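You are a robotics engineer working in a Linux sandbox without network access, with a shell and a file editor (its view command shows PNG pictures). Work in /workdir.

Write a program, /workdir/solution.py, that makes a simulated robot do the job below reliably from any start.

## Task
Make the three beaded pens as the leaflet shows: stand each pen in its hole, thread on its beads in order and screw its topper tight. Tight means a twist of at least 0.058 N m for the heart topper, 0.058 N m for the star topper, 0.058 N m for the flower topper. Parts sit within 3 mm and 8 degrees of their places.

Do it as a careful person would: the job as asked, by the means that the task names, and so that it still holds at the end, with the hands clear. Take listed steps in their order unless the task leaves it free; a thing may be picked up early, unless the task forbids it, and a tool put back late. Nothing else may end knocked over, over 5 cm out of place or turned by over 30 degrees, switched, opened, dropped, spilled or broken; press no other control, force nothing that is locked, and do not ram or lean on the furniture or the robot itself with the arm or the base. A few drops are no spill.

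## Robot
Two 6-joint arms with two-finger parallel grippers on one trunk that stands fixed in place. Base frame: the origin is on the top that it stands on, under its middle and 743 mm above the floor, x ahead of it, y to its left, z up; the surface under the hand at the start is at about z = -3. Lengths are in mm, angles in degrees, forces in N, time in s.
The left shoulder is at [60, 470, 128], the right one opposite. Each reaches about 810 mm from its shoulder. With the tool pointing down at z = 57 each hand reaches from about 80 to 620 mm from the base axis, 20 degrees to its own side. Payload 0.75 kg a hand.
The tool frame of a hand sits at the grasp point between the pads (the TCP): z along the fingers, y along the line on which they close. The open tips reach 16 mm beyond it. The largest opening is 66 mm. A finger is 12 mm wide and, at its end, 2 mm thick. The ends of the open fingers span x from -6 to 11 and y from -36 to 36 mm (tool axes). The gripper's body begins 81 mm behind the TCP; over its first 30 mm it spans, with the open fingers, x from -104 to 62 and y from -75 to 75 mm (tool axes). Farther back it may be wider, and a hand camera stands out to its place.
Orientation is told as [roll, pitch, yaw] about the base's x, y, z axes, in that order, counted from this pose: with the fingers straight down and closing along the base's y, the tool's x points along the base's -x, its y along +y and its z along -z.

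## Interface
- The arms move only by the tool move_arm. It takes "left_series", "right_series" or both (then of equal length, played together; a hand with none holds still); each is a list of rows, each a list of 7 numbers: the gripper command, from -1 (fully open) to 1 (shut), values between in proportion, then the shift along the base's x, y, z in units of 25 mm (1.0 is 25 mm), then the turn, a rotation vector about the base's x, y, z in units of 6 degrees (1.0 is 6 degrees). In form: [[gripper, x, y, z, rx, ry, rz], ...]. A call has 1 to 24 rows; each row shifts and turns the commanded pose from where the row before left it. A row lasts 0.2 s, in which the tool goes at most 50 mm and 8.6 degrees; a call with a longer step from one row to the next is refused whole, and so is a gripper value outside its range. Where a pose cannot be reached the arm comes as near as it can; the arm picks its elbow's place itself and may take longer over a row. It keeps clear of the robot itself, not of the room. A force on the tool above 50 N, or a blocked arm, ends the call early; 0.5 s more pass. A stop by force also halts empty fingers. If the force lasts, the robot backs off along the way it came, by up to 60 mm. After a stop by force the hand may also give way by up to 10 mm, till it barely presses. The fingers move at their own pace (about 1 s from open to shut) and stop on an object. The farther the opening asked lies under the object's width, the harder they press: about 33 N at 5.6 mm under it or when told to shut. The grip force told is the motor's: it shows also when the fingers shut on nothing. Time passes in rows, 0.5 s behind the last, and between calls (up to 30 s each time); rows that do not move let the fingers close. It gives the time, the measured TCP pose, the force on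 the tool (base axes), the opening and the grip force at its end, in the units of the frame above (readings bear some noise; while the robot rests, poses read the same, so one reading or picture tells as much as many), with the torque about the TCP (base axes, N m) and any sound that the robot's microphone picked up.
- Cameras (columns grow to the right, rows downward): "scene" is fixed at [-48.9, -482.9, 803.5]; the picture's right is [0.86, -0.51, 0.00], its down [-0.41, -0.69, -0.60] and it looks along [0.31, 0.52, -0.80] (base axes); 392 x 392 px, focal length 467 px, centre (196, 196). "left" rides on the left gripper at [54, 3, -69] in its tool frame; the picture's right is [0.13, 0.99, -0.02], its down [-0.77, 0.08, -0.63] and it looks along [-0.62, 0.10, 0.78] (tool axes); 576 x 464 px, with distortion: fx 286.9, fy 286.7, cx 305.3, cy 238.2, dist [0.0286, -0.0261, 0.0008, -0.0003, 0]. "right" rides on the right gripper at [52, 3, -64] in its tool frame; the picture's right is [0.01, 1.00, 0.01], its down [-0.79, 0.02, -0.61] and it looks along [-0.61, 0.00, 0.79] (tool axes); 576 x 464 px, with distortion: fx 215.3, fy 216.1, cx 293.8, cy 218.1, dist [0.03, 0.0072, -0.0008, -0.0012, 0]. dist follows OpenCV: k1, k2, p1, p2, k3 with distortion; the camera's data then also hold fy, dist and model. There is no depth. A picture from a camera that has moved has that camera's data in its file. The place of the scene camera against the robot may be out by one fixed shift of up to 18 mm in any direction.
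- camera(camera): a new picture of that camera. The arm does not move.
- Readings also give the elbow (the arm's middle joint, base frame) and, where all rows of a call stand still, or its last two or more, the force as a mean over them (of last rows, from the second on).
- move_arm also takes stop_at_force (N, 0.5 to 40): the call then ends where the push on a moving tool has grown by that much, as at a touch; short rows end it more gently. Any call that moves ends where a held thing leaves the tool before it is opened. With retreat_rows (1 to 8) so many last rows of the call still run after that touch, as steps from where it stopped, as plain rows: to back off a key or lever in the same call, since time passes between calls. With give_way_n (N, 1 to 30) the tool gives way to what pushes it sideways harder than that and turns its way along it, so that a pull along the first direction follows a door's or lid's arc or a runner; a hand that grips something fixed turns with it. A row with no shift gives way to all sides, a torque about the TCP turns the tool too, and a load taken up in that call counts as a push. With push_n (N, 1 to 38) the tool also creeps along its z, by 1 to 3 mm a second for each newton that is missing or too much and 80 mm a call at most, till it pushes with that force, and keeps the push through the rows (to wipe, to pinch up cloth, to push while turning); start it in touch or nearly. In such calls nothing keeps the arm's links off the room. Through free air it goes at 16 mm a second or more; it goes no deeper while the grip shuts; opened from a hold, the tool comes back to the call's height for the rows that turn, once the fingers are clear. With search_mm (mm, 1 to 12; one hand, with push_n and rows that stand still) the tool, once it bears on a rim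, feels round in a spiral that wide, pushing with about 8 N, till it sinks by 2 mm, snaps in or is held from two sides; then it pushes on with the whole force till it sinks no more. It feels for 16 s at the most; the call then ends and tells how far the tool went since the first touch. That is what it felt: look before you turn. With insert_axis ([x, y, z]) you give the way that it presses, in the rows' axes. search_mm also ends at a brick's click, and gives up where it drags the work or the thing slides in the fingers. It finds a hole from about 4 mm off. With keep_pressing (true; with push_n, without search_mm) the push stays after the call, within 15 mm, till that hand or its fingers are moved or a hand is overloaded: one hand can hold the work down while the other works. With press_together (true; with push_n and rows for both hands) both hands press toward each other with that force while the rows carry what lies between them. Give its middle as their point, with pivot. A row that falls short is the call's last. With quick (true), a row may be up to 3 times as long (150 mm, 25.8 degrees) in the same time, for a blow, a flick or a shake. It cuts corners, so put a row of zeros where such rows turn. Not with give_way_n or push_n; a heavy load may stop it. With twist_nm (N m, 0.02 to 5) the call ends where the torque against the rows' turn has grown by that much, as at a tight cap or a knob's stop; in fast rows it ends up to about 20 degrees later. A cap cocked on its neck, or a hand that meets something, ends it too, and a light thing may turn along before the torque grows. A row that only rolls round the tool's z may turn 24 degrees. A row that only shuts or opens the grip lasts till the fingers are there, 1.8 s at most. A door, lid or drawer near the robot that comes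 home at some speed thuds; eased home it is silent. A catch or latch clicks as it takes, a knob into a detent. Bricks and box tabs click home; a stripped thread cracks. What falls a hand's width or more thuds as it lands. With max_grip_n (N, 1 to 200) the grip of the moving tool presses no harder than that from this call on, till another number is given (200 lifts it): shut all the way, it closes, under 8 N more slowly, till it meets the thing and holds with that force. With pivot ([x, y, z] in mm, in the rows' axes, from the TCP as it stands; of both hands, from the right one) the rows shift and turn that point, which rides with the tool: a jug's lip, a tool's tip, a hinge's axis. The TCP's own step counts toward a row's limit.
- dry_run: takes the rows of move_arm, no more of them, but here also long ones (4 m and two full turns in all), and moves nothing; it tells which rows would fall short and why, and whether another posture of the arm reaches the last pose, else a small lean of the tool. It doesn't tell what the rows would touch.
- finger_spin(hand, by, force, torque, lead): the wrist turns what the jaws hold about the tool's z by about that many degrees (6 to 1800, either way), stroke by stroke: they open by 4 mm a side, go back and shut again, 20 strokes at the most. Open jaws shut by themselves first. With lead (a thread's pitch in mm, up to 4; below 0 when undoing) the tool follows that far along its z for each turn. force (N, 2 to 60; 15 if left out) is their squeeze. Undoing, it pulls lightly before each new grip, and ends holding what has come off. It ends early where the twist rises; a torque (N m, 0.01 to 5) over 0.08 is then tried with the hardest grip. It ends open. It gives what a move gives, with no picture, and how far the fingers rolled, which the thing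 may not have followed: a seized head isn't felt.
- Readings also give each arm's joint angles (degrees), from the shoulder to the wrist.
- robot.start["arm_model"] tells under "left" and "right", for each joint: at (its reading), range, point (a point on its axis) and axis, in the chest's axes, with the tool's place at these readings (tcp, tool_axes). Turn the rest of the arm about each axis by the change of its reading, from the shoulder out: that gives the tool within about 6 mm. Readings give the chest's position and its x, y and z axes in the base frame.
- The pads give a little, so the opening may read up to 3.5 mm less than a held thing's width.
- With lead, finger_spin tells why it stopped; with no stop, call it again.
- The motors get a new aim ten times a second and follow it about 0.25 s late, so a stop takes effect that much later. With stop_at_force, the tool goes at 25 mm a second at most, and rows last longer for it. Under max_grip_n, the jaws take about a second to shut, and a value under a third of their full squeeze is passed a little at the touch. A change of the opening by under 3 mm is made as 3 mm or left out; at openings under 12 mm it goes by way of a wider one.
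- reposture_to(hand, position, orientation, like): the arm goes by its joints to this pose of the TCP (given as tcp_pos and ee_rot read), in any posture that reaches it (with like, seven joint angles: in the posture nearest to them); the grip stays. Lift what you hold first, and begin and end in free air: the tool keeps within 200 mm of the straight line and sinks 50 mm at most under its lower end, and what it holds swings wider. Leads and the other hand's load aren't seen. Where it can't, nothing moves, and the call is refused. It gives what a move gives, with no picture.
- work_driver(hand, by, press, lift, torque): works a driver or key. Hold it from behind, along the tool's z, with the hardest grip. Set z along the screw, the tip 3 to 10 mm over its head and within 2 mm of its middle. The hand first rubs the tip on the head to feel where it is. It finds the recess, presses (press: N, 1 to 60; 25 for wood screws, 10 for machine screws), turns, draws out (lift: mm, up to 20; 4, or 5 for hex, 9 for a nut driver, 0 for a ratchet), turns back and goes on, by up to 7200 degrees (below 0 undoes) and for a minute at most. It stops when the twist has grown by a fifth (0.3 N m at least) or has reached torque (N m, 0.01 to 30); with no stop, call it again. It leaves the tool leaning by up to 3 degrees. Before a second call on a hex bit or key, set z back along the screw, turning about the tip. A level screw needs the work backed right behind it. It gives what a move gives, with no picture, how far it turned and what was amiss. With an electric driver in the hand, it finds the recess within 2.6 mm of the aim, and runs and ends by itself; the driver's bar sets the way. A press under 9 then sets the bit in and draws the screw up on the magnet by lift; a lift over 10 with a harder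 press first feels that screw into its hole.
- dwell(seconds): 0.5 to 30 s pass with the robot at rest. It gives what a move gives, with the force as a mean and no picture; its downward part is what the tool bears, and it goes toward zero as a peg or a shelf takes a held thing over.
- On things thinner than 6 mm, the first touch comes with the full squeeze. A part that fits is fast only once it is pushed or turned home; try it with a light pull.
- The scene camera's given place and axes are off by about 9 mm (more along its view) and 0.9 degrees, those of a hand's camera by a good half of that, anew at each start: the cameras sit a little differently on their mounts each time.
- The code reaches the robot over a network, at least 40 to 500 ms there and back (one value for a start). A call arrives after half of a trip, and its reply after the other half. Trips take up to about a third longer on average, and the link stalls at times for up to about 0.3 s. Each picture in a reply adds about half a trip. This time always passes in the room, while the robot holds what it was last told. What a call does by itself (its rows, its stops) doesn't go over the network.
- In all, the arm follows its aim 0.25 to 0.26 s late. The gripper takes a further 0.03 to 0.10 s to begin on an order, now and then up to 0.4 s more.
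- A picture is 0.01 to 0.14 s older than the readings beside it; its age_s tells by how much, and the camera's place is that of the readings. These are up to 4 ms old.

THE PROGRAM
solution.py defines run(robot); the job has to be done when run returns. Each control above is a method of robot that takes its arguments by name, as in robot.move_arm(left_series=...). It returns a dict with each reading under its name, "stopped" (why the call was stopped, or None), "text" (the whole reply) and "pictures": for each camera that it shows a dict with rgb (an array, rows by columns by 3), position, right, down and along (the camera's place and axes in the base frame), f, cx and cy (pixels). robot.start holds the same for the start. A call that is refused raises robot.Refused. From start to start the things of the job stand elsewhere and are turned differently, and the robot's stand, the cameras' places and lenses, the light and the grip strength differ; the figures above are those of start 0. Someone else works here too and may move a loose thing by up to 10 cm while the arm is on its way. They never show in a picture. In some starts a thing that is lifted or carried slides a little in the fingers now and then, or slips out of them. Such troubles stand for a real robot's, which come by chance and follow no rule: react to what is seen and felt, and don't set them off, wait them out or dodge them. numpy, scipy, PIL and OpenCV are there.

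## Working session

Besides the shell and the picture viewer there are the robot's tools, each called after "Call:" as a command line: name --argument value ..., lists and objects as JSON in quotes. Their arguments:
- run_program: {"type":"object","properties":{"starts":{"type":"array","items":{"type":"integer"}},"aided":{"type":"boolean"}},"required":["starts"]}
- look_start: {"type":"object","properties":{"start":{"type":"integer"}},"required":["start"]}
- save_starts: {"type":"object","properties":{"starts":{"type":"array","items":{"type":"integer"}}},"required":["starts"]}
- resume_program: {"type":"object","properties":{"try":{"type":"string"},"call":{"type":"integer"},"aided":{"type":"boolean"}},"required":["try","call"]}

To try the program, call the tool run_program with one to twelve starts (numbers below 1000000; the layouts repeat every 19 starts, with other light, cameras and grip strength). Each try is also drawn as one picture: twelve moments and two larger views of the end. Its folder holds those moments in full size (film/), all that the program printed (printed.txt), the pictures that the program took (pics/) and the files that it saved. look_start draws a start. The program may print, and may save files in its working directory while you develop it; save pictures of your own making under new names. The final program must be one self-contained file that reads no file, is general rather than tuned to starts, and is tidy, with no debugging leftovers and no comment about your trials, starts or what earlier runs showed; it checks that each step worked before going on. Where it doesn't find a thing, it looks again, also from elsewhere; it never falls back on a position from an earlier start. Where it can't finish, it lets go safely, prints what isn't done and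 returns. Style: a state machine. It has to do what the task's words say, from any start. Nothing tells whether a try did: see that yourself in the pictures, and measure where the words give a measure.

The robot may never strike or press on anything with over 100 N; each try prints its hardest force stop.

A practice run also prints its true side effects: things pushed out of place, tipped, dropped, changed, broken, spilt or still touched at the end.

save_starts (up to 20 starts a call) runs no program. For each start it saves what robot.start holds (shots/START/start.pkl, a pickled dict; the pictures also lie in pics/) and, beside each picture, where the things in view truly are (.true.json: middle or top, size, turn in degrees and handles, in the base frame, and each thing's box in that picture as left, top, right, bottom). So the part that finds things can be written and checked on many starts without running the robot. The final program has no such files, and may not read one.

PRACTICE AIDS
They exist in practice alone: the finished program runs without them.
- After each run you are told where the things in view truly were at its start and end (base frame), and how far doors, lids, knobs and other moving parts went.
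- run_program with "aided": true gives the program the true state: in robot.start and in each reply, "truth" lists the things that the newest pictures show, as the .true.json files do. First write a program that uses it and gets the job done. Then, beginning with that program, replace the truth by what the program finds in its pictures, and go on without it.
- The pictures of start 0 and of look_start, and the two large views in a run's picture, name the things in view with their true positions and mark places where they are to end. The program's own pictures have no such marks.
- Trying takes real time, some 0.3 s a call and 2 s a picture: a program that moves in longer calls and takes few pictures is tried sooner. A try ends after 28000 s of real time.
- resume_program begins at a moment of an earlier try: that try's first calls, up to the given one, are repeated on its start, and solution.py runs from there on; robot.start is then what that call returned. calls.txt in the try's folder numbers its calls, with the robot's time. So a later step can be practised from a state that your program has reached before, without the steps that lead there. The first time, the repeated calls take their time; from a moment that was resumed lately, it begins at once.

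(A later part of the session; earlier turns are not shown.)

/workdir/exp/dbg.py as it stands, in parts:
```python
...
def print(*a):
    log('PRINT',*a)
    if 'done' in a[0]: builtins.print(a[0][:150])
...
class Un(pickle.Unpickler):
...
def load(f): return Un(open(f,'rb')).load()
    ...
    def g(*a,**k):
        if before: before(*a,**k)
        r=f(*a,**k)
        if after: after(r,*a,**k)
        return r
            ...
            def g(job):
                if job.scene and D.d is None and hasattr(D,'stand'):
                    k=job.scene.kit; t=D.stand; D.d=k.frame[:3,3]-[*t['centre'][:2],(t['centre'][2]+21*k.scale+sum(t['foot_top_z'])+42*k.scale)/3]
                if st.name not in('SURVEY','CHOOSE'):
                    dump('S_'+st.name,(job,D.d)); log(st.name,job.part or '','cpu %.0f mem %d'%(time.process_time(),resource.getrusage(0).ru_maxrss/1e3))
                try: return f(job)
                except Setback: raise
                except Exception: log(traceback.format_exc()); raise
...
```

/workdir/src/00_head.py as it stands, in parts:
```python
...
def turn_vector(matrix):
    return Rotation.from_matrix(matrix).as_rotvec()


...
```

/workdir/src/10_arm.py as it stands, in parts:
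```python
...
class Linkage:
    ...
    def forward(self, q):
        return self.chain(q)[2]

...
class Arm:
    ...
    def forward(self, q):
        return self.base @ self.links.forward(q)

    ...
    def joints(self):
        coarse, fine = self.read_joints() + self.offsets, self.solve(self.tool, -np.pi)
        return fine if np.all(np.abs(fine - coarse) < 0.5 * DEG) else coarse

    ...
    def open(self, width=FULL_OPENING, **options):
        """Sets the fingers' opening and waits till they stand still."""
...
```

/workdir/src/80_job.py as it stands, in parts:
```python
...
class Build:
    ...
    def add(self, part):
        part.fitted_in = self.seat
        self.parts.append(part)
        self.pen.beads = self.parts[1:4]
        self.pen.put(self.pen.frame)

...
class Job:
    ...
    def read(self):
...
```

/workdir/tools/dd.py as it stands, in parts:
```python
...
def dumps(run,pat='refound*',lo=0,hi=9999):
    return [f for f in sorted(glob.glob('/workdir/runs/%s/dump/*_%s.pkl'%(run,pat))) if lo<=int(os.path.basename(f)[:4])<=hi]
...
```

```bash
cd /workdir && cat exp/dbg.py; cat tools/dd.py; cat tools/pr.sh; cat tools/see.py; cat tools/ed.py
```

```text
# ======================= development only
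import json,resource,pickle,time,os,sys,traceback,builtins
np.set_printoptions(suppress=True,linewidth=200,precision=1)
G=globals()
class D: maps={}; n=0; t=0; truth=[]; pics={}; d=None; job=None; f=None; robot=None; cpu=0
def log(*a): builtins.print('%4d %6.0f'%(D.n,D.t),*a,file=D.f,flush=True)
def print(*a):
    log('PRINT',*a)
    if 'done' in a[0]: builtins.print(a[0][:150])
class Tap:
    def __init__(s,r): s.r=r; s.start=r.start; s.Refused=r.Refused; s.take(r.start)
    def take(s,rep):
        D.t=rep.get('t',D.t)
        if rep.get('truth'): D.truth=rep['truth']
        for t in rep.get('truth') or []:
            if t['name']=='pen stand': D.stand=t
        for h,p in (rep.get('pictures') or {}).items():
            p['rgb']=np.ascontiguousarray(p['rgb'],np.uint8); D.pics[hash(p['rgb'][::37,::41].tobytes())]=os.path.abspath('pics/%03d_%s.png'%(D.n,h))
    def __getattr__(s,n):
        def f(**kw):
            rep=getattr(s.r,n)(**kw); D.n+=1; s.take(rep)
            ex={k:v for k,v in rep.items() if k[:4] not in('left','righ','ches','t','text','pict','trut','scen') and v}
            if ex: log('  reply',n,ex)
            return rep
        return f
class Pk(pickle.Pickler):
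    def persistent_id(s,o):
        if isinstance(o,type) and G.get(o.__name__) is o and o.__module__==Job.__module__: return ('g',o.__name__)
        if isinstance(o,Tap): return ('robot',0)
        if isinstance(o,cv2.SIFT): return ('sift',0)
        if isinstance(o,np.ndarray) and o.ndim==3 and o.dtype==np.uint8: return ('pic',D.pics.get(hash(o[::37,::41].tobytes())))
        if isinstance(o,np.ndarray) and o.shape==(464,576): return ('none',0)
        if isinstance(o,Calibration) and D.job.build: return ('none',0)
class Un(pickle.Unpickler):
    def persistent_load(s,p):
        k,v=p
        if k=='pic':
            if not v: return None
            r=os.path.dirname(os.path.dirname(v))
            if r not in D.maps:
                C=[int(l.split()[0]) for l in open(r+'/calls.txt') if 'camera' in l]; P=sorted((p for p in os.listdir(r+'/pics') if p.endswith('png') and int(p.split('_')[0])),key=lambda p:int(p.split('_')[0]))
                D.maps[r]=dict(zip(C[::-1],P[::-1]))
            im=cv2.imread(r+'/pics/'+D.maps[r].get(int(os.path.basename(v).split('_')[0]),'x'))
            if im is None: return None
            im=im[:,:,::-1].copy(); D.pics[hash(im[::37,::41].tobytes())]=v; return im
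        return G[v] if k=='g' else D.robot if k=='robot' else None
def dump(name,o):
    os.makedirs('dump',exist_ok=True)
    with open('dump/%04d_%s.pkl'%(D.n,name),'wb') as f: Pk(f).dump(o)
def load(f): return Un(open(f,'rb')).load()
def vs(part,frame=None):
    frame=part.frame if frame is None else frame
    if frame is None or isinstance(part,Hole): return ''
    c=part.at({'Pen':71.15,'Bead':0}.get(type(part).__name__,16.5 if part.colour=='red' else 17.9),frame)
    o='%s tilt %.0f'%(c,angle_between(frame[:3,2],EZ)/DEG)
    T=[t for t in D.truth if t['name']==str(part)]
    if T and D.d is not None:
        t=min(T,key=lambda t:norm(t['centre']+D.d-c)); o+=' | err %s tilt %s'%(c-t['centre']-D.d,t['tilt'])
    return o
def wrap(owner,name,after=None,before=None):
    f=G[name] if owner is None else getattr(owner,name)
    def g(*a,**k):
        if before: before(*a,**k)
        r=f(*a,**k)
        if after: after(r,*a,**k)
        return r
    G.__setitem__(name,g) if owner is None else setattr(owner,name,g)
def instrument():
    for st in State:
        if st is State.DONE: continue
        def mk(st,f):
            def g(job):
                if job.scene and D.d is None and hasattr(D,'stand'):
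                    k=job.scene.kit; t=D.stand; D.d=k.frame[:3,3]-[*t['centre'][:2],(t['centre'][2]+21*k.scale+sum(t['foot_top_z'])+42*k.scale)/3]
                if st.name not in('SURVEY','CHOOSE'):
                    dump('S_'+st.name,(job,D.d)); log(st.name,job.part or '','cpu %.0f mem %d'%(time.process_time(),resource.getrusage(0).ru_maxrss/1e3))
                try: return f(job)
                except Setback: raise
                except Exception: log(traceback.format_exc()); raise
            return g
        setattr(Job,st.name.lower(),mk(st,getattr(Job,st.name.lower())))
    def refound(r,part,views,spread,guesses=None):
        dump('refound_%s'%str(part).replace(' ','_'),(part,views,spread,guesses,r)); log('    refound',part,'%.2f'%r[1],vs(part,r[0]))
    wrap(Part,'refound',refound)
    wrap(None,'checked_from_above',lambda r,sc,a,p:log('  above',vs(p)))
    wrap(None,'pick_up',lambda r,sc,p,g:log('  held',g.arm.opening,'exp %.1f'%g.width),lambda sc,p,g:log('  grasp',g.arm.side,'cost %.1f'%g.cost,'z',g.tool[:3,2],'y',g.tool[:3,1],'open %.0f'%g.opening,vs(p)))
    wrap(Fitting,'gauge',lambda r,f:log('  gauge depth %.1f aside %.1f slant %.1f'%(*r,f.slant()/DEG),f.watcher and f.watcher.side,vs(f.part),'d',f.values[:3],'w',f.values[6:]))
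    wrap(Arm,'follow',lambda r,a,path:(D.jf.write(json.dumps([D.n,a.side,len(path),a.way_out is not None]+[np.round(np.degrees(x),3).tolist() for x in(path[0],path[-1],a.trim,a.heading*DEG,a.joints)])+'\n'),D.jf.flush()))
    wrap(Arm,'settle',lambda r,a,g,*k:log('  settled',a.tool[:3,3]-g[:3,3]))
    wrap(Arm,'shut_on',lambda r,a,w,*k:r or log('  shut',a.opening,'exp %.1f'%w))
    wrap(Turning,'roll',lambda r,t,ang,press=0:ang>0 and (D.f.write(' %d'%round(100*r))),None)
    wrap(Turning,'regrip',lambda r,t:D.f.write(' |'))
def run(robot):
    D.f=open('log.txt','w'); D.jf=open('joints.txt','w'); instrument()
    if RESUME:
        D.n=int(os.path.basename(RESUME)[:4]); D.robot=Tap(robot); D.job,D.d=load(RESUME)
        if 'left_tcp_pos' in robot.start: D.job.body.reading=robot.start
        D.job.run(State[RESUME.split('_S_')[1][:-4]])
    else:
        D.robot=Tap(robot); D.job=Job(D.robot); D.job.run()
exec(open('/workdir/tools/dev.py').read())
_s=open('/workdir/exp/dbg.py').read(); exec(_s[:_s.index('def run(robot)')]); del print
def dumps(run,pat='refound*',lo=0,hi=9999):
    return [f for f in sorted(glob.glob('/workdir/runs/%s/dump/*_%s.pkl'%(run,pat))) if lo<=int(os.path.basename(f)[:4])<=hi]
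def show(part,frame,v,size=None,px=220,text='',centre=None,dots=True):
    c=part.at(part.MIDDLE,frame) if centre is None else centre
    size=(size or {'Pen':190,'Bead':45,'Topper':70,'Hole':260}[type(part).__name__])/v.grain(c)
    im=draw(v,part.outline(frame,v),size,px/size,centre=c,show=dots)
    return label(im,text)
#!/bin/bash
# compact list of setbacks of a run
for d in /workdir/runs/$1_start*; do echo "== $(basename $d) $(grep -o 'cpu.*' $d/log.txt | tail -1)"; grep -a -E "PRINT|reply|Traceback" $d/log.txt | sed -E 's/^.* ([0-9]+) +[0-9]+ +(PRINT|reply)/\1/; s/^ *([0-9]+) +[0-9]+ +(PRINT|reply)/\1/; s/ the / /g' | cut -c1-${2:-110} | awk '{n=$1;$1="";if(!($0 in c)){o[++k]=$0;f[$0]=n};c[$0]++}END{for(i=1;i<=k;i++)print f[o[i]] o[i] (c[o[i]]>1?" x" c[o[i]]:"")}'; done
# see.py run pattern lo hi
exec(open('/workdir/tools/dd.py').read())
ims=[]
for f in dumps(sys.argv[1],'refound_'+sys.argv[2],*map(int,sys.argv[3:5])):
    part,views,spread,guesses,(frame,score)=load(f)
    for v in views[:3]:
        c=part.at(90,frame) if isinstance(part,Pen) and part.fitted_in else None
        ims.append(show(part,frame,v,text='%s %s %.2f'%(os.path.basename(f)[:4],v.arm.side[0],score),centre=c))
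        if len(sys.argv)>5: ims.append(show(part,frame,v,centre=c,dots=False))
sheet(ims[:30],6)
def sub(p,old,new,count=1):
    p='/workdir/src/'+p if '/' not in p else p
    s=open(p).read(); assert old in s,(p,old); open(p,'w').write(s.replace(old,new,count))
def between(p,a,b,new):
    p='/workdir/src/'+p if '/' not in p else p
    s=open(p).read(); i=s.index(a); j=s.index(b,i) if b else len(s); open(p,'w').write(s[:i]+new+s[j:])
```

```bash
cd /workdir && cat src/05_colours.py src/20_camera.py src/30_fit.py
```

```text
# --------------------------------------------------------------------------- colours

# Hue and its tolerance in degrees, least and most saturation, and least brightness of each
# paint, in a picture that shows the board as a middle grey.
PAINTS = {
    "any": (0, 999, -1, 2, -1),
    "white": (0, 999, -1, 0.22, 0.22),
    "red": (357, 19, 0.58, 2, 0.10),
    "pink": (334, 28, 0.28, 0.68, 0.14),
    "purple": (270, 30, 0.22, 2, 0.12),
    "blue": (217, 20, 0.33, 2, 0.12),
    "teal": (168, 32, 0.30, 2, 0.10),
    "yellow": (50, 19, 0.50, 2, 0.14),
    "orange": (22, 15, 0.50, 2, 0.14),
    "brass": (38, 22, 0.48, 2, 0.14),
}
PAINT = {name: index for index, name in enumerate(PAINTS)}
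SHADES = {"white": (1, 1, 1), "red": (1, 0.18, 0.2), "pink": (1, 0.42, 0.62), "purple": (0.72, 0.48, 1),
          "blue": (0.32, 0.56, 1), "teal": (0.32, 1, 0.9), "yellow": (1, 0.84, 0.2), "orange": (1, 0.5, 0.22)}
WOODY_PAINTS = [PAINT["yellow"], PAINT["orange"], PAINT["brass"]]


def ramp(value, middle, width):
    return np.clip((value - middle) / width + 0.5, 0, 1)


def hsv(colours):
    flat = np.asarray(colours, np.float32).reshape(1, -1, 3)
    return np.moveaxis(cv2.cvtColor(flat, cv2.COLOR_RGB2HSV).reshape(np.shape(colours)), -1, 0)


def likeness(colours, paints):
    """How well colours suit rows of a palette, from 0 to 1."""
    hue, saturation, value = hsv(colours)
    middle, tolerance, pale, rich, dark = np.moveaxis(paints, -1, 0)
    return (ramp(tolerance, np.abs((hue - middle + 180) % 360 - 180), 10) * ramp(value, dark, 0.08)
            * ramp(saturation, pale, 0.14) * ramp(rich, saturation, 0.1))


def named(colours, names):
    """Shares out some paint names among as many colours. Also tells the worst mismatch, as an angle."""
    mismatch = angle_between(np.array(colours)[:, None], [SHADES[name] for name in names])
    rows, chosen = linear_sum_assignment(mismatch ** 2)
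    return [names[k] for k in chosen], mismatch[rows, chosen].max()

# --------------------------------------------------------------------------- cameras

def camera_pose(picture):
    axes = np.array([picture["right"], picture["down"], picture["along"]], float).T
    return pose(Rotation.from_matrix(axes).as_matrix(), picture["position"])


class View:
    """A hand camera's picture with the true pose of the camera and of the tool."""

    def __init__(self, picture, arm):
        self.arm, self.opening = arm, arm.opening
        self.rgb = np.ascontiguousarray(picture["rgb"], np.uint8)
        self.focal = np.array([picture["f"], picture.get("fy", picture["f"])])
        self.centre = np.array([picture["cx"], picture["cy"]]) - 0.5
        self.distortion = np.array(picture.get("dist", np.zeros(5)), float)
        self.read_joints, self.read_pose = arm.read_joints(), camera_pose(picture)
        self.hiding = Room()
        self.locate()

    def locate(self):
        arm = self.arm
        self.pose = arm.correction(self.read_joints) @ self.read_pose @ arm.mount
        self.tool = self.pose @ inverse(arm.eye)
        self.place, self.clear = self.pose[:3, 3], None

    def amended(self, shift=np.zeros(3), balls=()):
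        """The same view, taken from a slightly different place or with more balls in its way."""
        view = copy.copy(self)
        view.pose, view.tool, view.place = shifted(self.pose, shift), shifted(self.tool, shift), self.place + shift
        view.hiding = copy.copy(self.hiding)
        view.hiding.balls = np.concatenate([self.hiding.balls, *balls])
        return view

    def distort(self, flat):
        k1, k2, p1, p2, k3 = self.distortion
        x, y = flat[..., 0], flat[..., 1]
        r = np.minimum(x * x + y * y, 4.0)
        bend = np.stack([2 * p1 * x * y + p2 * (r + 2 * x * x), p1 * (r + 2 * y * y) + 2 * p2 * x * y], -1)
        return flat * (1 + r * (k1 + r * (k2 + r * k3)))[..., None] + bend * (r < 4)[..., None]

    def flatten(self, pixels):
        """Pixels as points of the undistorted plane at unit distance."""
        seen = (np.asarray(pixels, float) - self.centre) / self.focal
        flat = seen
        for _ in range(12):
            flat = flat + 0.8 * (seen - self.distort(flat))
        return flat

    def project(self, points):
        local = (np.asarray(points, float) - self.place) @ self.pose[:3, :3]
        flat = local[..., :2] / np.maximum(local[..., 2:], 1e-3)
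        return np.clip(self.distort(np.clip(flat, -20, 20)) * self.focal + self.centre, -1e4, 1e4)

    def rays(self, pixels):
        flat = self.flatten(pixels)
        return unit(np.concatenate([flat, np.ones_like(flat[..., :1])], -1)) @ self.pose[:3, :3].T

    def clear_of_fingers(self, margin):
        """Mask of the pixels that lie more than margin from the hand's own fingers."""
        mask = np.ones(self.rgb.shape[:2], np.uint8)
        for side, piece in itertools.product((1, -1), (FINGER, CARRIAGE)):
            corners = (piece + EY * self.opening / 2) * [1, side, 1]
            outline = cv2.convexHull(self.project(apply(self.tool, corners)).round().astype(np.int32))
            cv2.fillConvexPoly(mask, outline, 0)
            cv2.polylines(mask, [outline], True, 0, 2 * margin + 1)
        return mask > 0

    def shows(self, pixels):
        """Whether pixels lie within the picture and off the fingers."""
        if self.clear is None:
            self.clear = np.pad(self.clear_of_fingers(3)[2:-2, 2:-2], 2)
        height, width = self.clear.shape
        spots = np.clip(np.round(pixels), 0, [width - 1, height - 1]).astype(int)
        return self.clear[spots[..., 1], spots[..., 0]]

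    def sees(self, points):
        """Whether points are in the picture, with no finger, box or ball of self.hiding before them."""
        pixels = self.project(points)
        between = np.abs((points - self.tool[:3, 3]) @ self.tool[:3, 1]) < self.opening / 2 + 1.5
        inside = np.all((pixels > 2) & (pixels < np.array(self.rgb.shape[1::-1]) - 3), -1)
        return (self.shows(pixels) | between & inside) & ~self.hiding.hides(self.place, points)

    def grain(self, points):
        """The size of a pixel at points."""
        return np.maximum((points - self.place) @ self.pose[:3, 2], 20) / self.focal[0]

    def likeness(self, colours, paints):
        return likeness(colours, self.arm.palette[paints])

    def colours(self, pixels):
        """White-balanced colours at pixels."""
        grid = np.asarray(pixels, np.float32).reshape(-1, np.shape(pixels)[-2], 2)
        seen = cv2.remap(self.rgb, grid, None, cv2.INTER_LINEAR, borderMode=cv2.BORDER_REPLICATE)
        return seen.reshape(np.shape(pixels)[:-1] + (3,)) * self.arm.gains

    def on_plane(self, pixels, point, normal=EZ):
        rays = self.rays(pixels)
        return self.place + rays * ((point - self.place) @ normal / (rays @ normal))[..., None]


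def meet(origins, rays, groups=None, weights=1.0):
    """The point nearest to a bundle of rays, or one such point for each group of them."""
    index = np.zeros(len(rays), int) if groups is None else groups
    pull = (np.eye(3) - rays[:, :, None] * rays[:, None, :]) * np.reshape(weights, (-1, 1, 1))
    a, b = np.zeros((index.max() + 1, 3, 3)), np.zeros((index.max() + 1, 3))
    np.add.at(a, index, pull + 1e-8 * np.eye(3))
    np.add.at(b, index, (pull @ origins[..., None])[..., 0] + 1e-8 * (origins + 300 * rays))
    points = np.linalg.solve(a + 1e-12 * np.eye(3), b[..., None])[..., 0]
    return points[0] if groups is None else points


class Calibration:
    """Bundle adjustment of both arms' joint offsets and camera mounts on natural features."""

    PRIOR = np.tile(np.r_[np.radians([1.5, 0.5, 0.7, 3, 2, 4]),             # joint offsets
                          [5] * 3, [0.5 * DEG] * 3,                         # camera on the hand
                          [2] * 3, [0.3 * DEG] * 3], 2)                     # arm on the table
    READING = np.r_[0.12, 0.12, 0.12, np.radians([0.05, 0.05, 0.05])]
    PIXEL = 0.5

    def __init__(self, arms):
        self.arms, self.views, self.spots, self.looks, self.links = arms, [], [], [], []
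        self.values = np.zeros(len(self.PRIOR))
        self.points = np.zeros((0, 3))
        self.spread = np.diag(self.PRIOR ** 2)
        self.sift = cv2.SIFT_create(1500, contrastThreshold=0.02, enable_precise_upscale=True)

    def add(self, view):
        grey = cv2.cvtColor(view.rgb, cv2.COLOR_RGB2GRAY)
        grey = cv2.convertScaleAbs(grey, alpha=230 / max(np.percentile(grey, 98), 60))
        keys, looks = self.sift.detectAndCompute(grey, view.clear_of_fingers(9).astype(np.uint8))
        if len(keys) < 20:
            return
        spots = view.flatten([key.pt for key in keys])
        looks = np.sqrt(looks / looks.sum(1, keepdims=True))
        starts = np.cumsum([0] + [len(s) for s in self.spots])
        for other, known, known_looks, start in zip(self.views, self.spots, self.looks, starts):
            if view.pose[:3, 2] @ other.pose[:3, 2] > 0.3:
                mine, theirs = self.match(spots, looks, known, known_looks,
                                          other.pose[:3, :3].T @ view.pose[:3, :3])
                self.links.append(np.c_[starts[-1] + mine, start + theirs])
        self.views.append(view)
        self.spots.append(spots)
        self.looks.append(looks)

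    @staticmethod
    def match(spots, looks, known, known_looks, expected_turn):
        likeness = looks @ known_looks.T
        rows, best = np.arange(len(looks)), likeness.argmax(1)
        mutual, first = likeness.argmax(0)[best] == rows, likeness[rows, best]
        likeness[rows, best] = 0
        good = rows[mutual & (1 - first < 0.6 * (1 - likeness.max(1)))]
        if len(good) >= 15:
            essential, agree = cv2.findEssentialMat(spots[good], known[best[good]], np.eye(3),
                                                    cv2.USAC_MAGSAC, 0.999, 0.004)
            if essential is not None and agree.sum() >= 12:
                turns = np.array(cv2.decomposeEssentialMat(essential[:3])[:2])
                if norm(turn_vector(turns @ expected_turn.T)).min() < 14 * DEG:
                    good = good[agree.ravel() > 0]
                    return good, best[good]
        return rows[:0], rows[:0]

    def predicted(self, values):
        """Hands a set of values to the arms and returns the views' poses under them."""
        poses = np.zeros((len(self.views), 4, 4))
        for arm, own in zip(self.arms, values.reshape(2, -1)):
            pivot = pose(place=arm.links.shoulder)
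            arm.offsets, arm.mount = own[:6].copy(), pose(turn(own[9:12]), own[6:9])
            arm.base = pivot @ pose(turn(own[15:]), own[12:15]) @ inverse(pivot)
            which = [i for i, view in enumerate(self.views) if view.arm is arm]
            joints = np.array([self.views[i].read_joints for i in which])
            read = np.array([self.views[i].read_pose for i in which])
            poses[which] = arm.correction(joints) @ read @ arm.mount
        return poses

    @staticmethod
    def difference(a, b):
        return np.c_[a[:, :3, 3] - b[:, :3, 3], turn_vector(a[:, :3, :3] @ transposed(b[:, :3, :3]))].ravel()

    def step(self, poses, points, seen_in, seen_point, spots, softness):
        """One Gauss-Newton step; returns new poses and points and the pixel errors before it."""
        n, m, k = len(poses), len(points), len(self.values)
        focal = np.array([view.focal[0] for view in self.views])[seen_in]
        back = transposed(poses[seen_in, :3, :3])
        away = points[seen_point] - poses[seen_in, :3, 3]
        local = (back @ away[..., None])[..., 0]
        depth = np.maximum(local[:, 2:], 5)
        miss = (local[:, :2] / depth - spots) * focal[:, None]
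        weight = (local[:, 2] > 5) / np.hypot(1, norm(miss) / softness) / self.PIXEL
        by_point = np.concatenate([np.eye(2) / depth[..., None], (-local[:, :2] / depth ** 2)[..., None]], 2)
        by_point = by_point @ back * (focal * weight)[:, None, None]
        by_pose = np.concatenate([-by_point, by_point @ skew(away)], 2)
        weighted = (miss * weight[:, None])[..., None]

        def gathered(blocks, index, count):
            total = np.zeros((count,) + blocks.shape[1:])
            np.add.at(total, index, blocks)
            return total

        def spread_out(blocks):
            rows, columns = np.broadcast_arrays(6 * seen_in[:, None, None] + np.arange(6)[:, None],
                                                3 * seen_point[:, None, None] + np.arange(3))
            return sparse.csr_matrix((blocks.ravel(), (rows.ravel(), columns.ravel())), (6 * n, 3 * m))

        stiffness = gathered(transposed(by_point) @ by_point, seen_point, m)
        give = np.linalg.inv(stiffness * (1 + 1e-6 * np.eye(3)) + 1e-7 * np.eye(3))
        point_pull = gathered(transposed(by_point) @ weighted, seen_point, m).ravel()
        coupling = transposed(by_pose) @ by_point
        joined, eased = spread_out(coupling), spread_out(coupling @ give[seen_point])
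        model = self.predicted(self.values)
        slopes = np.stack([self.difference(self.predicted(self.values + e), model)
                           for e in np.eye(k) * 1e-5], 1) / 1e-5
        noise = np.tile(self.READING, n)
        gap = self.difference(poses, model) / noise
        tie = np.c_[np.eye(6 * n), -slopes] / noise[:, None]
        system, pull = tie.T @ tie, tie.T @ gap
        system[:-k, :-k] += (sparse.block_diag(gathered(transposed(by_pose) @ by_pose, seen_in, n))
                               - eased @ joined.T).toarray()
        pull[:-k] += gathered(transposed(by_pose) @ weighted, seen_in, n).ravel() - eased @ point_pull
        system[-k:, -k:] += np.diag(self.PRIOR ** -2)
        pull[-k:] += self.values / self.PRIOR ** 2
        spread = np.linalg.inv(system)
        change = -spread @ pull
        self.values, self.spread = self.values + change[-k:], spread[-k:, -k:]
        moves = change[:-k].reshape(n, 6)
        points = points - (give @ (point_pull + joined.T @ change[:-k]).reshape(m, 3, 1))[..., 0]
        return pose(turn(moves[:, 3:]) @ poses[:, :3, :3], poses[:, :3, 3] + moves[:, :3]), points, norm(miss)

    def solve(self):
        """Fits the offsets and hands them to the arms and their views."""
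        spots, links = np.concatenate(self.spots), np.concatenate(self.links)
        graph = sparse.coo_matrix((np.ones(len(links)), links.T), (len(spots), len(spots)))
        track = connected_components(graph, directed=False)[1]
        seen_in = np.repeat(np.arange(len(self.views)), [len(s) for s in self.spots])
        keep = np.bincount(track)[track] >= 2
        poses = self.predicted(self.values)
        for softness, limit in ((20, 1e9), (8, 1e9), (3, 12), (1.5, 4), (0.8, 1.5), (0.5, 1.0)):
            spots, seen_in, track = spots[keep], seen_in[keep], np.unique(track[keep], return_inverse=True)[1]
            rays = (poses[seen_in, :3, :3] @ unit(np.c_[spots, np.ones(len(spots))])[..., None])[..., 0]
            points = meet(poses[seen_in, :3, 3], rays, track)
            for _ in range(4):
                poses, points, errors = self.step(poses, points, seen_in, track, spots, softness)
            keep = errors < limit
        self.points = points[np.bincount(track[keep], minlength=len(points)) >= 3]
        self.errors, self.poses = errors, poses
        self.predicted(self.values)
        for view in self.views:
            view.locate()


# --------------------------------------------------------------------------- fitting shapes to pictures

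class Outline(NamedTuple):
    """Points on a shape's edges as one camera sees them."""

    points: np.ndarray
    outward: np.ndarray     # normals of the planes in which the camera's rays graze the edges
    seen: np.ndarray
    paints: np.ndarray      # what lies on the inner side

    @staticmethod
    def of(points, outward, seen=True, paint="any"):
        points, outward = np.broadcast_arrays(points, outward)
        shape = points.shape[:-1]
        return Outline(points, outward, np.broadcast_to(seen, shape), np.full(shape, PAINT[paint]))

    @staticmethod
    def joined(outlines):
        return Outline(*(np.concatenate(field, axis) for field, axis in zip(zip(*outlines), (-2, -2, -1, -1))))

    def placed(self, frames, scale):
        axes = transposed(frames[..., :3, :3])
        return self._replace(points=scale * self.points @ axes + frames[..., None, :3, 3], outward=self.outward @ axes)

    def shifted(self, by):
        return self._replace(points=self.points + by)

    def only(self, which):
        return self._replace(seen=self.seen & which)


def eye_in(frames, scale, view):
    """The camera's place in a shape's own frame and size, shaped to go with rows of points."""
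    return (view.place - frames[..., None, :3, 3]) @ frames[..., :3, :3] / scale


def rim(eye, points, tangents, outward, seen=True, paint="any"):
    """Sharp edges; outward only tells which side is the outer one."""
    normals = unit(np.cross(tangents, points - eye))
    return Outline.of(points, normals * np.where(dot(normals, outward) < 0, -1, 1)[..., None], seen, paint)


def circle(eye, middle, radius, count, outward=0.0, paint="any"):
    spokes = ring(count)
    return rim(eye, middle + radius * spokes, np.cross(EZ, spokes), spokes + outward, True, paint)


def rectangle(eye, half, height, count):
    """A level rectangle, and which of its sides face the camera."""
    sides = np.repeat(ring(4), count, 0)
    tangents = np.cross(EZ, sides)
    points = (sides + tangents * np.tile(np.linspace(-0.94, 0.94, count), 4)[:, None]) * [*half, 0] + height * EZ
    return rim(eye, points, tangents, sides), dot(eye - points, sides) > 0


def flanks(eye, heights, radii, paint="any"):
    """Both flanks of something round the z axis."""
    heights, radii = (np.repeat(column, 2)[:, None] for column in np.broadcast_arrays(heights, radii))
    toward = eye * [1, 1, 0]
    near = np.minimum(radii / norm(toward)[..., None], 0.9)
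    outward = unit(toward) * near + np.cross(EZ, unit(toward)) * np.sqrt(1 - near ** 2) * np.resize([1, -1], radii.shape)
    return Outline.of(heights * EZ + radii * outward, outward, near[..., 0] < 0.6, paint)


def nudged(frames, values):
    """Frames shifted and turned in their own axes."""
    return frames @ pose(turn(values[..., 3:6]), values[..., :3])


def crosses_box(start, ends, half):
    """Whether the lines from start to ends pass through a box round the origin."""
    with np.errstate(divide="ignore", invalid="ignore"):
        a, b = (-half - start) / (ends - start), (half - start) / (ends - start)
    return np.maximum(np.minimum(a, b).max(-1), 0) < np.minimum(np.maximum(a, b).min(-1), 1)


def crosses_balls(start, ends, balls):
    """Whether the lines from start to ends pass through any of some balls on their way."""
    centres, length = balls[:, :3] - start, norm(ends - start)[..., None]
    along = (ends - start) / length @ centres.T
    return np.any((along > 0) & (along < length + balls[:, 3]) & (dot(centres, centres) - along ** 2 < balls[:, 3] ** 2), -1)


def contrast(inner, outer):
    change = inner - outer
    return norm(change - 0.5 * change.mean(-1, keepdims=True))


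def edge_offsets(view, pixels, normals, paints, reach):
    """Where along its normal each outline pixel finds an edge, and how clear that edge is."""
    steps = np.arange(-reach - 2, reach + 2.01, 0.5)
    colours = view.colours(pixels[:, None] + normals[:, None] * steps[:, None])
    inner = (colours[:, :-6] + 2 * colours[:, 1:-5] + 2 * colours[:, 2:-4]) / 5
    outer = (colours[:, 6:] + 2 * colours[:, 5:-1] + 2 * colours[:, 4:-2]) / 5
    strength, offsets = contrast(inner, outer), steps[3:-3]
    suits = view.likeness(inner, paints[:, None])
    score = (np.sqrt(strength) * np.exp(-0.5 * (offsets / reach) ** 2)
             * (0.15 + suits) * (1.5 - view.likeness(outer, paints[:, None])))
    peak = (strength[:, 1:-1] >= strength[:, :-2]) & (strength[:, 1:-1] > strength[:, 2:])
    rows, best = np.arange(len(pixels)), (score[:, 1:-1] * peak).argmax(1) + 1
    before, top, after = (strength[rows, best + k] for k in (-1, 0, 1))
    between = np.clip((after - before) / np.maximum(4 * top - 2 * before - 2 * after, 1e-6), -0.5, 0.5)
    return offsets[best] + 0.5 * between, ramp(top, 0.045, 0.05) * peak.any(1) * (0.3 + 0.7 * suits[rows, best])


class Fit:
    """Fits the free values of outline(values, view) to the edges in some views.

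    The values start at zero and are expected within about spread. share tells how much of the
    outline ends on an edge, and doubt how uncertain the values are.
    """

    def __init__(self, views, outline, spread, reaches=(5, 3, 2, 1.5)):
        spread = np.asarray(spread, float)
        self.values, self.share, self.count, self.doubt = np.zeros(len(spread)), 0.0, 0, spread
        for reach in reaches:
            found = [self.measure(view, outline, spread, reach) for view in views]
            slopes, offsets, clear = (np.concatenate(part) for part in zip(*found))
            if len(offsets) < 6:
                return
            change = np.zeros(len(spread))
            for softness in np.geomspace(1.5 * reach, max(0.35 * reach, 0.7), 5):
                weights = clear / (1 + ((offsets - slopes @ change) / softness) ** 2) ** 2
                system = slopes.T * weights @ slopes + np.eye(len(spread))
                change = np.linalg.solve(system, slopes.T * weights @ offsets - self.values / spread)
            self.values = self.values + change * spread
            agreeing = clear * (np.abs(offsets - slopes @ change) < 1.0)
            self.share, self.count = agreeing.mean(), agreeing.sum()
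            self.doubt = np.sqrt(np.diag(np.linalg.inv(system))) * spread

    def measure(self, view, outline, spread, reach):
        points, outward, seen, paints = outline(self.values, view)
        seen = seen & view.sees(points)
        if not seen.any():
            return np.zeros((0, len(spread))), np.zeros(0), np.zeros(0)
        points, outward = points[seen], outward[seen]
        pixels = view.project(points)
        along = unit(view.project(points + 0.05 * unit(np.cross(outward, points - view.place))) - pixels)
        normals = unit(across(view.project(points + 0.05 * outward) - pixels, along))
        moved = [outline(self.values + step, view).points[seen] for step in np.diag(spread) * 1e-4]
        slopes = dot(view.project(np.array(moved)) - pixels, normals).T / 1e-4
        offsets, clear = edge_offsets(view, pixels, normals, paints[seen], reach)
        return slopes, offsets, clear
```

View /workdir/start0/pics/000_scene.png

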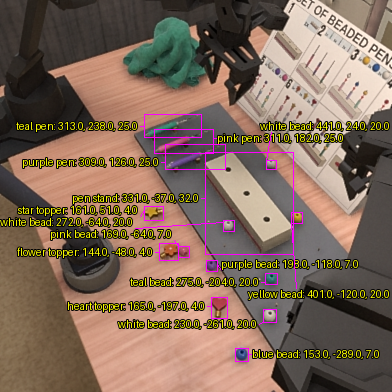

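```bash
cd /workdir && ls runs | tail -20; cat > tmp/j.py <<'E'
import json,glob,numpy as np
np.set_printoptions(suppress=True,linewidth=200,precision=2)
for f in sorted(glob.glob('runs/022_start*/joints.txt')):
    R=[json.loads(l) for l in open(f)]
    for side in('left','right'):
        r=[x for x in R if x[1]==side]
        e=np.array([np.array(x[8])-x[5]-x[6] for x in r]); h=np.array([x[7] for x in r])
        print(f[5:15],side,len(r),'mean',e.mean(0),'sd',e.std(0),'max',np.abs(e).max(0))
E
python3 tmp/j.py; grep -a -n -B6 -A1 "do not get down" runs/022_start3/log.txt | cut -c1-200 | head -60
```

```text
011_start15
011_start16
011_start17
011_start18
012_start0
013_start0
014_start0
015_start0
016_start0
017_start0
018_start0
019_start0
020_start0
021_start0
022_start0
022_start1
022_start2
022_start3
022_start4
022_start5
022_start0 left 393 mean [ 0.21 -0.43  0.75  0.05 -0.39  0.25] sd [0.21 0.76 1.28 0.37 0.87 0.34] max [1.56 3.74 6.97 1.61 4.62 1.56]
022_start0 right 464 mean [-0.51  0.31 -0.    0.15 -0.21 -0.67] sd [0.28 0.37 0.52 0.4  0.47 0.53] max [1.65 1.59 1.81 1.81 1.58 2.43]
022_start1 left 274 mean [-0.06 -0.11  0.13 -0.07 -0.09 -0.07] sd [0.13 0.23 0.34 0.3  0.27 0.35] max [0.61 1.1  1.04 1.14 1.2  1.45]
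022_start1 right 482 mean [-0.05  0.03  0.11  0.06  0.02  0.04] sd [0.16 0.39 0.44 0.28 0.42 0.39] max [0.7  2.18 4.35 1.38 3.39 1.9 ]
022_start2 left 280 mean [-0.11  0.02 -0.12 -0.04 -0.19  0.12] sd [0.16 0.64 0.55 0.31 0.48 0.49] max [0.93 1.96 2.35 0.91 1.25 1.53]
022_start2 right 443 mean [-0.15 -0.47  0.35  0.18  0.21 -0.55] sd [0.4  0.57 0.8  0.66 0.99 0.85] max [2.57 3.06 2.69 2.64 3.83 4.67]
022_start3 left 241 mean [ 0.07  0.15 -0.35 -0.06  0.21 -0.08] sd [0.13 0.23 0.45 0.22 0.3  0.32] max [0.75 0.95 1.62 1.18 1.18 1.28]
022_start3 right 304 mean [-0.07  0.64 -1.08 -0.03  0.32 -0.05] sd [0.18 0.38 0.58 0.25 0.39 0.39] max [0.66 2.65 2.96 2.   2.29 1.43]
022_start4 left 490 mean [ 0.1   0.53 -0.4  -0.06 -0.21  0.31] sd [0.28 0.43 0.52 0.29 0.38 0.46] max [1.78 3.1  2.53 1.29 1.47 2.2 ]
022_start4 right 198 mean [-0.14  0.04 -0.1   0.04  0.07 -0.02] sd [0.18 0.16 0.28 0.28 0.25 0.36] max [0.94 0.47 0.84 1.14 0.95 1.12]
022_start5 left 508 mean [ 0.08  0.31 -0.48  0.12  0.2  -0.04] sd [0.2  0.33 0.48 0.41 0.51 0.42] max [0.86 1.13 2.22 1.82 1.85 2.19]
022_start5 right 263 mean [ 0.01  0.51 -0.63 -0.07  0.04  0.17] sd [0.12 0.29 0.43 0.24 0.27 0.33] max [0.78 1.34 1.85 0.94 0.89 1.18]
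244- 508   1090 LOCATE red bead cpu 48 mem 307
245- 514   1107     refound red bead 0.68 [ 444.8 -258.5   20.1] tilt 2 | err [1.2 0.6 0.4] tilt 0
246- 514   1107 TAKE red bead cpu 48 mem 307
247- 514   1107   grasp right cost 0.9 z [-0.2  0.4 -0.9] y [-0.9 -0.4 -0. ] open 36 [ 444.9 -258.4   19.9] tilt 5 | err [1.3 0.6 0.2] tilt 0
248- 518   1118   above [ 445.  -258.6   19.9] tilt 5 | err [1.3 0.4 0.2] tilt 0
249- 519   1122   settled [3.1 2.6 0.7]
250: 519   1122 PRINT take: the fingers do not get down to the red bead
251- 519   1122 RECOVER red bead cpu 49 mem 307
252- 520   1125 LOCATE red bead cpu 49 mem 307
253- 526   1139     refound red bead 0.73 [ 444.7 -257.8   19.6] tilt 6 | err [ 1.   1.2 -0.1] tilt 0
254- 526   1139 TAKE red bead cpu 49 mem 307
255- 526   1139   grasp right cost 0.9 z [ 0.3 -0.1 -0.9] y [0.4 0.9 0. ] open 36 [ 444.7 -257.7   19.5] tilt 7 | err [ 1.   1.3 -0.2] tilt 0
256- 529   1146   above [ 444.4 -257.9   19.5] tilt 7 | err [ 0.8  1.1 -0.2] tilt 0
257- 530   1150   settled [ 3.2  2.8 -0.8]
258: 530   1150 PRINT take: the fingers do not get down to the red bead
259- 530   1150 RECOVER red bead cpu 49 mem 307
260- 531   1152 LOCATE red bead cpu 49 mem 307
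261- 537   1166     refound red bead 0.67 [ 444.5 -258.3   20. ] tilt 2 | err [0.8 0.7 0.3] tilt 0
262- 537   1166 TAKE red bead cpu 49 mem 307
263- 537   1166   grasp right cost 1.2 z [ 0.2  0.4 -0.9] y [-0.9  0.4  0. ] open 36 [ 444.8 -258.2   19.5] tilt 7 | err [ 1.1  0.8 -0.2] tilt 0
264- 540   1173   above [ 445.1 -258.1   19.5] tilt 7 | err [ 1.5  0.9 -0.2] tilt 0
265- 541   1177   settled [4.8 2.3 0.6]
266: 541   1177 PRINT take: the fingers do not get down to the red bead
267- 541   1177 RECOVER red bead cpu 50 mem 307
268- 542   1180 LOCATE red bead cpu 50 mem 307
269- 548   1193     refound red bead 0.74 [ 444.7 -257.9   19.4] tilt 5 | err [ 1.1  1.1 -0.3] tilt 0
270- 548   1193 TAKE red bead cpu 50 mem 307
271- 548   1193   grasp right cost 1.7 z [ 0.4  0.2 -0.9] y [-0.4  0.9  0. ] open 36 [ 444.7 -257.8   19.4] tilt 6 | err [ 1.   1.2 -0.3] tilt 0
272- 552   1202   above [ 444.6 -257.8   19.4] tilt 6 | err [ 1.   1.3 -0.3] tilt 0
273- 553   1206   settled [3.9 1.4 0.2]
274: 553   1206 PRINT take: the fingers do not get down to the red bead
275- 553   1206 RECOVER red bead cpu 50 mem 307
276- 554   1209 LOCATE red bead cpu 50 mem 307
277- 560   1221     refound red bead 0.67 [ 444.8 -258.3   19.8] tilt 4 | err [1.1 0.7 0.1] tilt 0
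278- 560   1221 TAKE red bead cpu 50 mem 307
279- 560   1221   grasp right cost 2.3 z [ 0.2 -0.6 -0.7] y [ 1.   0.3 -0. ] open 36 [ 445.1 -258.2   19.5] tilt 7 | err [ 1.5  0.8 -0.2] tilt 0
280- 565   1238   above [ 444.7 -258.    19.5] tilt 7 | err [ 1.1  1.  -0.2] tilt 0
281- 566   1242   settled [4.2 2.7 1. ]
282: 566   1242 PRINT take: the fingers do not get down to the red bead
283- 566   1242 RECOVER red bead cpu 51 mem 307
--
296- 585   1287 LOCATE red bead cpu 52 mem 307
297- 590   1299     refound red bead 0.77 [ 444.4 -258.2   20.2] tilt 2 | err [0.8 0.8 0.5] tilt 0
298- 590   1299 TAKE red bead cpu 52 mem 307
299- 590   1299   grasp right cost 3.0 z [-0.3 -0.3 -0.9] y [ 0.7 -0.7 -0. ] open 36 [ 444.4 -258.2   20.2] tilt 3 | err [0.8 0.9 0.5] tilt 0
300- 594   1310   above [ 444.5 -257.9   20.2] tilt 3 | err [0.9 1.2 0.5] tilt 0
301- 595   1314   settled [5.4 2.9 1. ]
302: 595   1314 PRINT take: the fingers do not get down to the red bead
303- 595   1314 RECOVER red bead cpu 52 mem 307
304- 596   1316 LOCATE red bead cpu 52 mem 307
305- 602   1329     refound red bead 0.71 [ 444.3 -258.3   20.3] tilt 3 | err [0.7 0.7 0.6] tilt 0
306- 602   1329 TAKE red bead cpu 53 mem 307
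307- 602   1329   grasp right cost 3.5 z [-0.5  0.3 -0.8] y [-0.6 -0.8  0. ] open 36 [ 444.3 -258.3   20.3] tilt 3 | err [0.7 0.7 0.6] tilt 0
308- 605   1338   above [ 444.5 -257.6   20.3] tilt 3 | err [0.9 1.4 0.6] tilt 0
309- 606   1342   settled [5.3 1.7 0.8]
310: 606   1342 PRINT take: the fingers do not get down to the red bead
311- 606   1342 RECOVER red bead cpu 53 mem 307
312- 607   1344 LOCATE red bead cpu 53 mem 307
313- 612   1355     refound red bead 0.68 [ 445.1 -257.9   19.3] tilt 6 | err [ 1.4  1.2 -0.3] tilt 0
314- 612   1355 TAKE red bead cpu 53 mem 307
```

```bash
cd /workdir && cat tools/dev.py | head -40; cat > tmp/j.py <<'E'
exec(open('/workdir/tools/dd.py').read())
import matplotlib
E
python3 tmp/j.py
```

```text
"""offline helpers: loads src/*.py into this namespace"""
import glob,pickle,sys,time,os,json
for _f in sorted(glob.glob('/workdir/src/*.py')): exec(compile(open(_f).read(),_f,'exec'))
np.set_printoptions(suppress=True,linewidth=200,precision=2)
class FakeRobot:
    def __init__(s,start): s.start=start
def views_of(run,cal=None):
    """all hand views of a logged run, calibrated with the run's cal.pkl"""
    log=pickle.load(open(run+'/log.pkl','rb'))
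    cal=cal or run+'/cal.pkl'
    c=pickle.load(open(cal,'rb')) if os.path.exists(cal) else None
    body=Body(FakeRobot(c['start'] if c else log[0][2])); arms=dict(zip(SIDES,body.arms)); V=[]
    if c:
        for h in SIDES: arms[h].offsets,arms[h].mount,arms[h].base=(c[h]+(np.eye(4),))[:3]
    for n,kw,d,note in log:
        if 'left_tcp_pos' in d: body.reading=d
        if n=='camera' and kw['camera']!='scene':
            v=View(d['pictures'][kw['camera']],arms[kw['camera']]); v.note=note; v.truth=d.get('truth'); v.reading=body.reading; V.append(v)
    return log,arms,V
def sheet(ims,cols,name='/workdir/tmp/m.png',scale=1):
    ims=[cv2.resize(i if i.ndim==3 else np.dstack([i]*3),None,fx=scale,fy=scale,interpolation=cv2.INTER_CUBIC if scale>=1 else cv2.INTER_AREA) for i in ims]
    H=max(i.shape[0] for i in ims);W=max(i.shape[1] for i in ims)
    M=np.zeros((-(-len(ims)//cols)*H,cols*W,3),np.uint8)
    for k,i in enumerate(ims): M[k//cols*H:k//cols*H+i.shape[0],k%cols*W:k%cols*W+i.shape[1]]=i
    cv2.imwrite(name,M[:,:,::-1])
def ortho(v,origin,ex,ey,w,h,res):
    """picture resampled on a plane; origin at the middle, ex to the right, ey down"""
    a,b=np.meshgrid((np.arange(int(w/res))+.5)*res-w/2,(np.arange(int(h/res))+.5)*res-h/2)
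    px=v.project(np.asarray(origin)+a[...,None]*np.asarray(ex)+b[...,None]*np.asarray(ey)).astype(np.float32)
    return cv2.remap(v.rgb,px[...,0],px[...,1],cv2.INTER_CUBIC)
def grid(im,w,h,res,step,x0=0,y0=0,sx=1,sy=1):
    im=im.copy();o=im.copy()
    for t in np.arange(-(w/2//step)*step,w/2,step):
        u=int((t+w/2)/res);cv2.line(o,(u,0),(u,im.shape[0]),(0,255,255),1);cv2.putText(im,'%g'%(x0+sx*t),(u+1,10),0,0.33,(255,255,0))
    for t in np.arange(-(h/2//step)*step,h/2,step):
        u=int((t+h/2)/res);cv2.line(o,(0,u),(im.shape[1],u),(0,255,255),1);cv2.putText(im,'%g'%(y0+sy*t),(0,u-1),0,0.33,(255,255,0))
    return cv2.addWeighted(im,.78,o,.22,0)
def rd(k): return '/workdir/runs/%s_start%d'%('010' if k<10 else '011',k)
def all_truth(log):
    out=[]Traceback (most recent call last):
  File "/workdir/tmp/j.py", line 2, in <module>
    import matplotlib
ModuleNotFoundError: No module named 'matplotlib'
```

```bash
cd /workdir && cat > tmp/j.py <<'E'
exec(open('/workdir/tools/dd.py').read())
np.set_printoptions(precision=1)
for run,side in(('022_start0','left'),('022_start0','right'),('022_start3','right'),('022_start2','right')):
    job,d=load(dumps(run,'S_*')[3]); arm=job.arms[side=='right']
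    R=[json.loads(l) for l in open('runs/%s/joints.txt'%run)]; r=[x for x in R if x[1]==side]
    E=[]
    for x in r:
        a=arm.forward(np.radians(x[8])); g=arm.forward(np.radians(np.add(x[5],x[6])))
        E.append([x[0],*(a[:3,3]-g[:3,3]),*np.degrees(turn_vector(a[:3,:3]@g[:3,:3].T))])
    E=np.array(E); print(run,side)
    for k in range(0,len(E),30): print('  ',np.median(E[k:k+30],0))
E
python3 tmp/j.py
```

```text
022_start0 left
   [32.  -0.  -0.3 -0.5  0.   0.   0.1]
   [127.5  -0.6  -0.7  -0.7  -0.   -0.1   0. ]
   [182.5  -1.4  -0.8  -0.3   0.    0.   -0. ]
   [340.5  -1.6  -0.3  -0.6  -0.1  -0.1  -0. ]
   [436.5  -1.5  -1.   -1.7  -0.   -0.1   0.1]
   [684.5  -1.8  -1.   -1.    0.1  -0.    0. ]
   [966.   -2.1  -0.1   0.3   0.    0.1  -0. ]
   [1060.5   -2.3    0.3   -0.3    0.     0.2   -0.1]
   [1198.5   -3.7   -0.6    0.1   -0.2    0.2   -0.1]
   [1400.5   -3.8    0.    -1.    -0.1    0.1   -0.1]
   [1469.    -3.2    0.3   -0.9   -0.1   -0.1    0.1]
   [1514.5   -2.6    2.1    2.6   -0.6    0.     0.4]
   [1559.5   -2.7    2.7    2.4   -0.9    0.3   -0. ]
   [1590.    -2.5    0.1   -0.2    0.1   -1.8   -0.5]
022_start0 right
   [63.   1.1 -0.3 -0.3 -0.1  0.1  0.1]
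   [245.5   2.4  -1.1  -0.2  -0.1   0.    0.1]
   [295.5   2.2  -1.3   0.4  -0.   -0.   -0. ]
   [396.5   2.3  -0.7  -0.3   0.    0.    0. ]
   [500.5   2.7  -1.3  -1.2   0.   -0.    0.1]
   [564.5   3.2  -1.7  -1.8   0.   -0.    0.1]
   [624.5   3.1  -2.7  -2.3  -0.    0.    0.1]
   [691.5   3.1  -2.   -3.2  -0.   -0.1   0.3]
   [757.5   3.3  -1.5  -2.3  -0.1   0.    0.2]
   [820.5   4.   -1.8  -2.3   0.1  -0.1  -0.1]
   [906.5   4.2  -3.1  -3.1   0.1   0.1   0.2]
   [999.5   3.7  -1.8  -3.5   0.    0.1   0.2]
   [1146.5    4.6   -0.9   -3.8   -0.     0.     0.2]
   [1241.5    4.9    0.3   -4.7    0.1   -0.1    0.1]
   [1341.     6.     0.7   -3.8    0.2   -0.2   -0. ]
   [1451.5    6.4    0.7   -3.6    0.1    0.4    0. ]
022_start3 right
   [63.   0.6  0.2 -0.3 -0.   0.   0. ]
   [236.5   1.7   1.1   0.8   0.1  -0.3   0.1]
   [280.    2.5   1.9   0.1   0.2  -0.1   0. ]
   [342.5   3.3   1.9  -0.1  -0.1  -0.1  -0.1]
   [465.5   2.7   2.   -0.7   0.   -0.1  -0. ]
   [534.    3.6   2.1  -0.4  -0.   -0.   -0. ]
   [607.5   4.5   2.5  -0.2  -0.    0.1  -0.1]
   [672.5   4.1   3.5   1.5   0.   -0.2   0.1]
   [734.5   4.6   3.6   1.4   0.   -0.1   0. ]
   [798.5   4.8   3.5   1.6   0.1   0.1   0.1]
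   [1011.5    5.6    4.1    4.2    0.2   -0.     0.1]
022_start2 right
   [63.  -0.2 -0.2  0.  -0.   0.   0. ]
   [262.5  -0.6  -0.8  -0.5  -0.    0.   -0.1]
   [322.5  -0.8  -0.9  -0.5   0.   -0.   -0.1]
   [422.   -1.2  -1.9  -0.8   0.    0.    0. ]
   [482.5  -0.7  -2.8  -0.5   0.    0.1  -0. ]
   [541.5  -0.5  -1.9   0.1   0.1   0.1  -0. ]
   [595.5   0.1  -2.6  -0.4  -0.    0.1  -0.1]
   [650.5   0.1  -2.7   0.8   0.2   0.1  -0.1]
   [703.5  -0.9  -3.   -0.8  -0.1   0.1   0.5]
   [748.5  -2.1  -2.9   5.4   0.7   0.3   1.1]
   [844.5  -0.4  -3.4   1.9  -0.9  -0.2   0.8]
   [923.   -0.1  -2.7   1.9  -1.1  -0.4   0.7]
   [977.5   0.5  -3.   11.7   0.2   0.3   1. ]
   [1022.5    0.4   -3.5   12.6    0.1    0.8    0.9]
   [1070.    -0.3   -1.3    1.6    1.7    1.    -0.8]
```

```bash
cd /workdir && head -8 runs/022_start0/calls.txt | cut -c1-400; grep reposture runs/022_start0/calls.txt | cut -c1-200; ls runs/022_start0; ls runs/0{05,06,07,08,09,10}_start0 2>/dev/null | head -40
```

```text
1 1.9 s reposture_to
2 3.3 s reposture_to
3 5.4 s move_arm
4 5.5 s camera
5 8.3 s move_arm
6 8.4 s camera
7 11.4 s move_arm
8 11.5 s camera
1 1.9 s reposture_to
2 3.3 s reposture_to
calls.txt
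dump
film
film.png
joints.txt
log.txt
pics
printed.txt
solution.py
runs/005_start0:
calls.txt
film
film.png
log.pkl
pics
printed.txt
sfm.pkl
solution.py

runs/006_start0:
calls.txt
film
film.png
pics
printed.txt
solution.py

runs/007_start0:
calls.txt
film
film.png
log.pkl
pics
printed.txt
solution.py

runs/008_start0:
calls.txt
film
film.png
log.pkl
pics
printed.txt
solution.py

runs/009_start0:
cal.pkl
calls.txt
film
```

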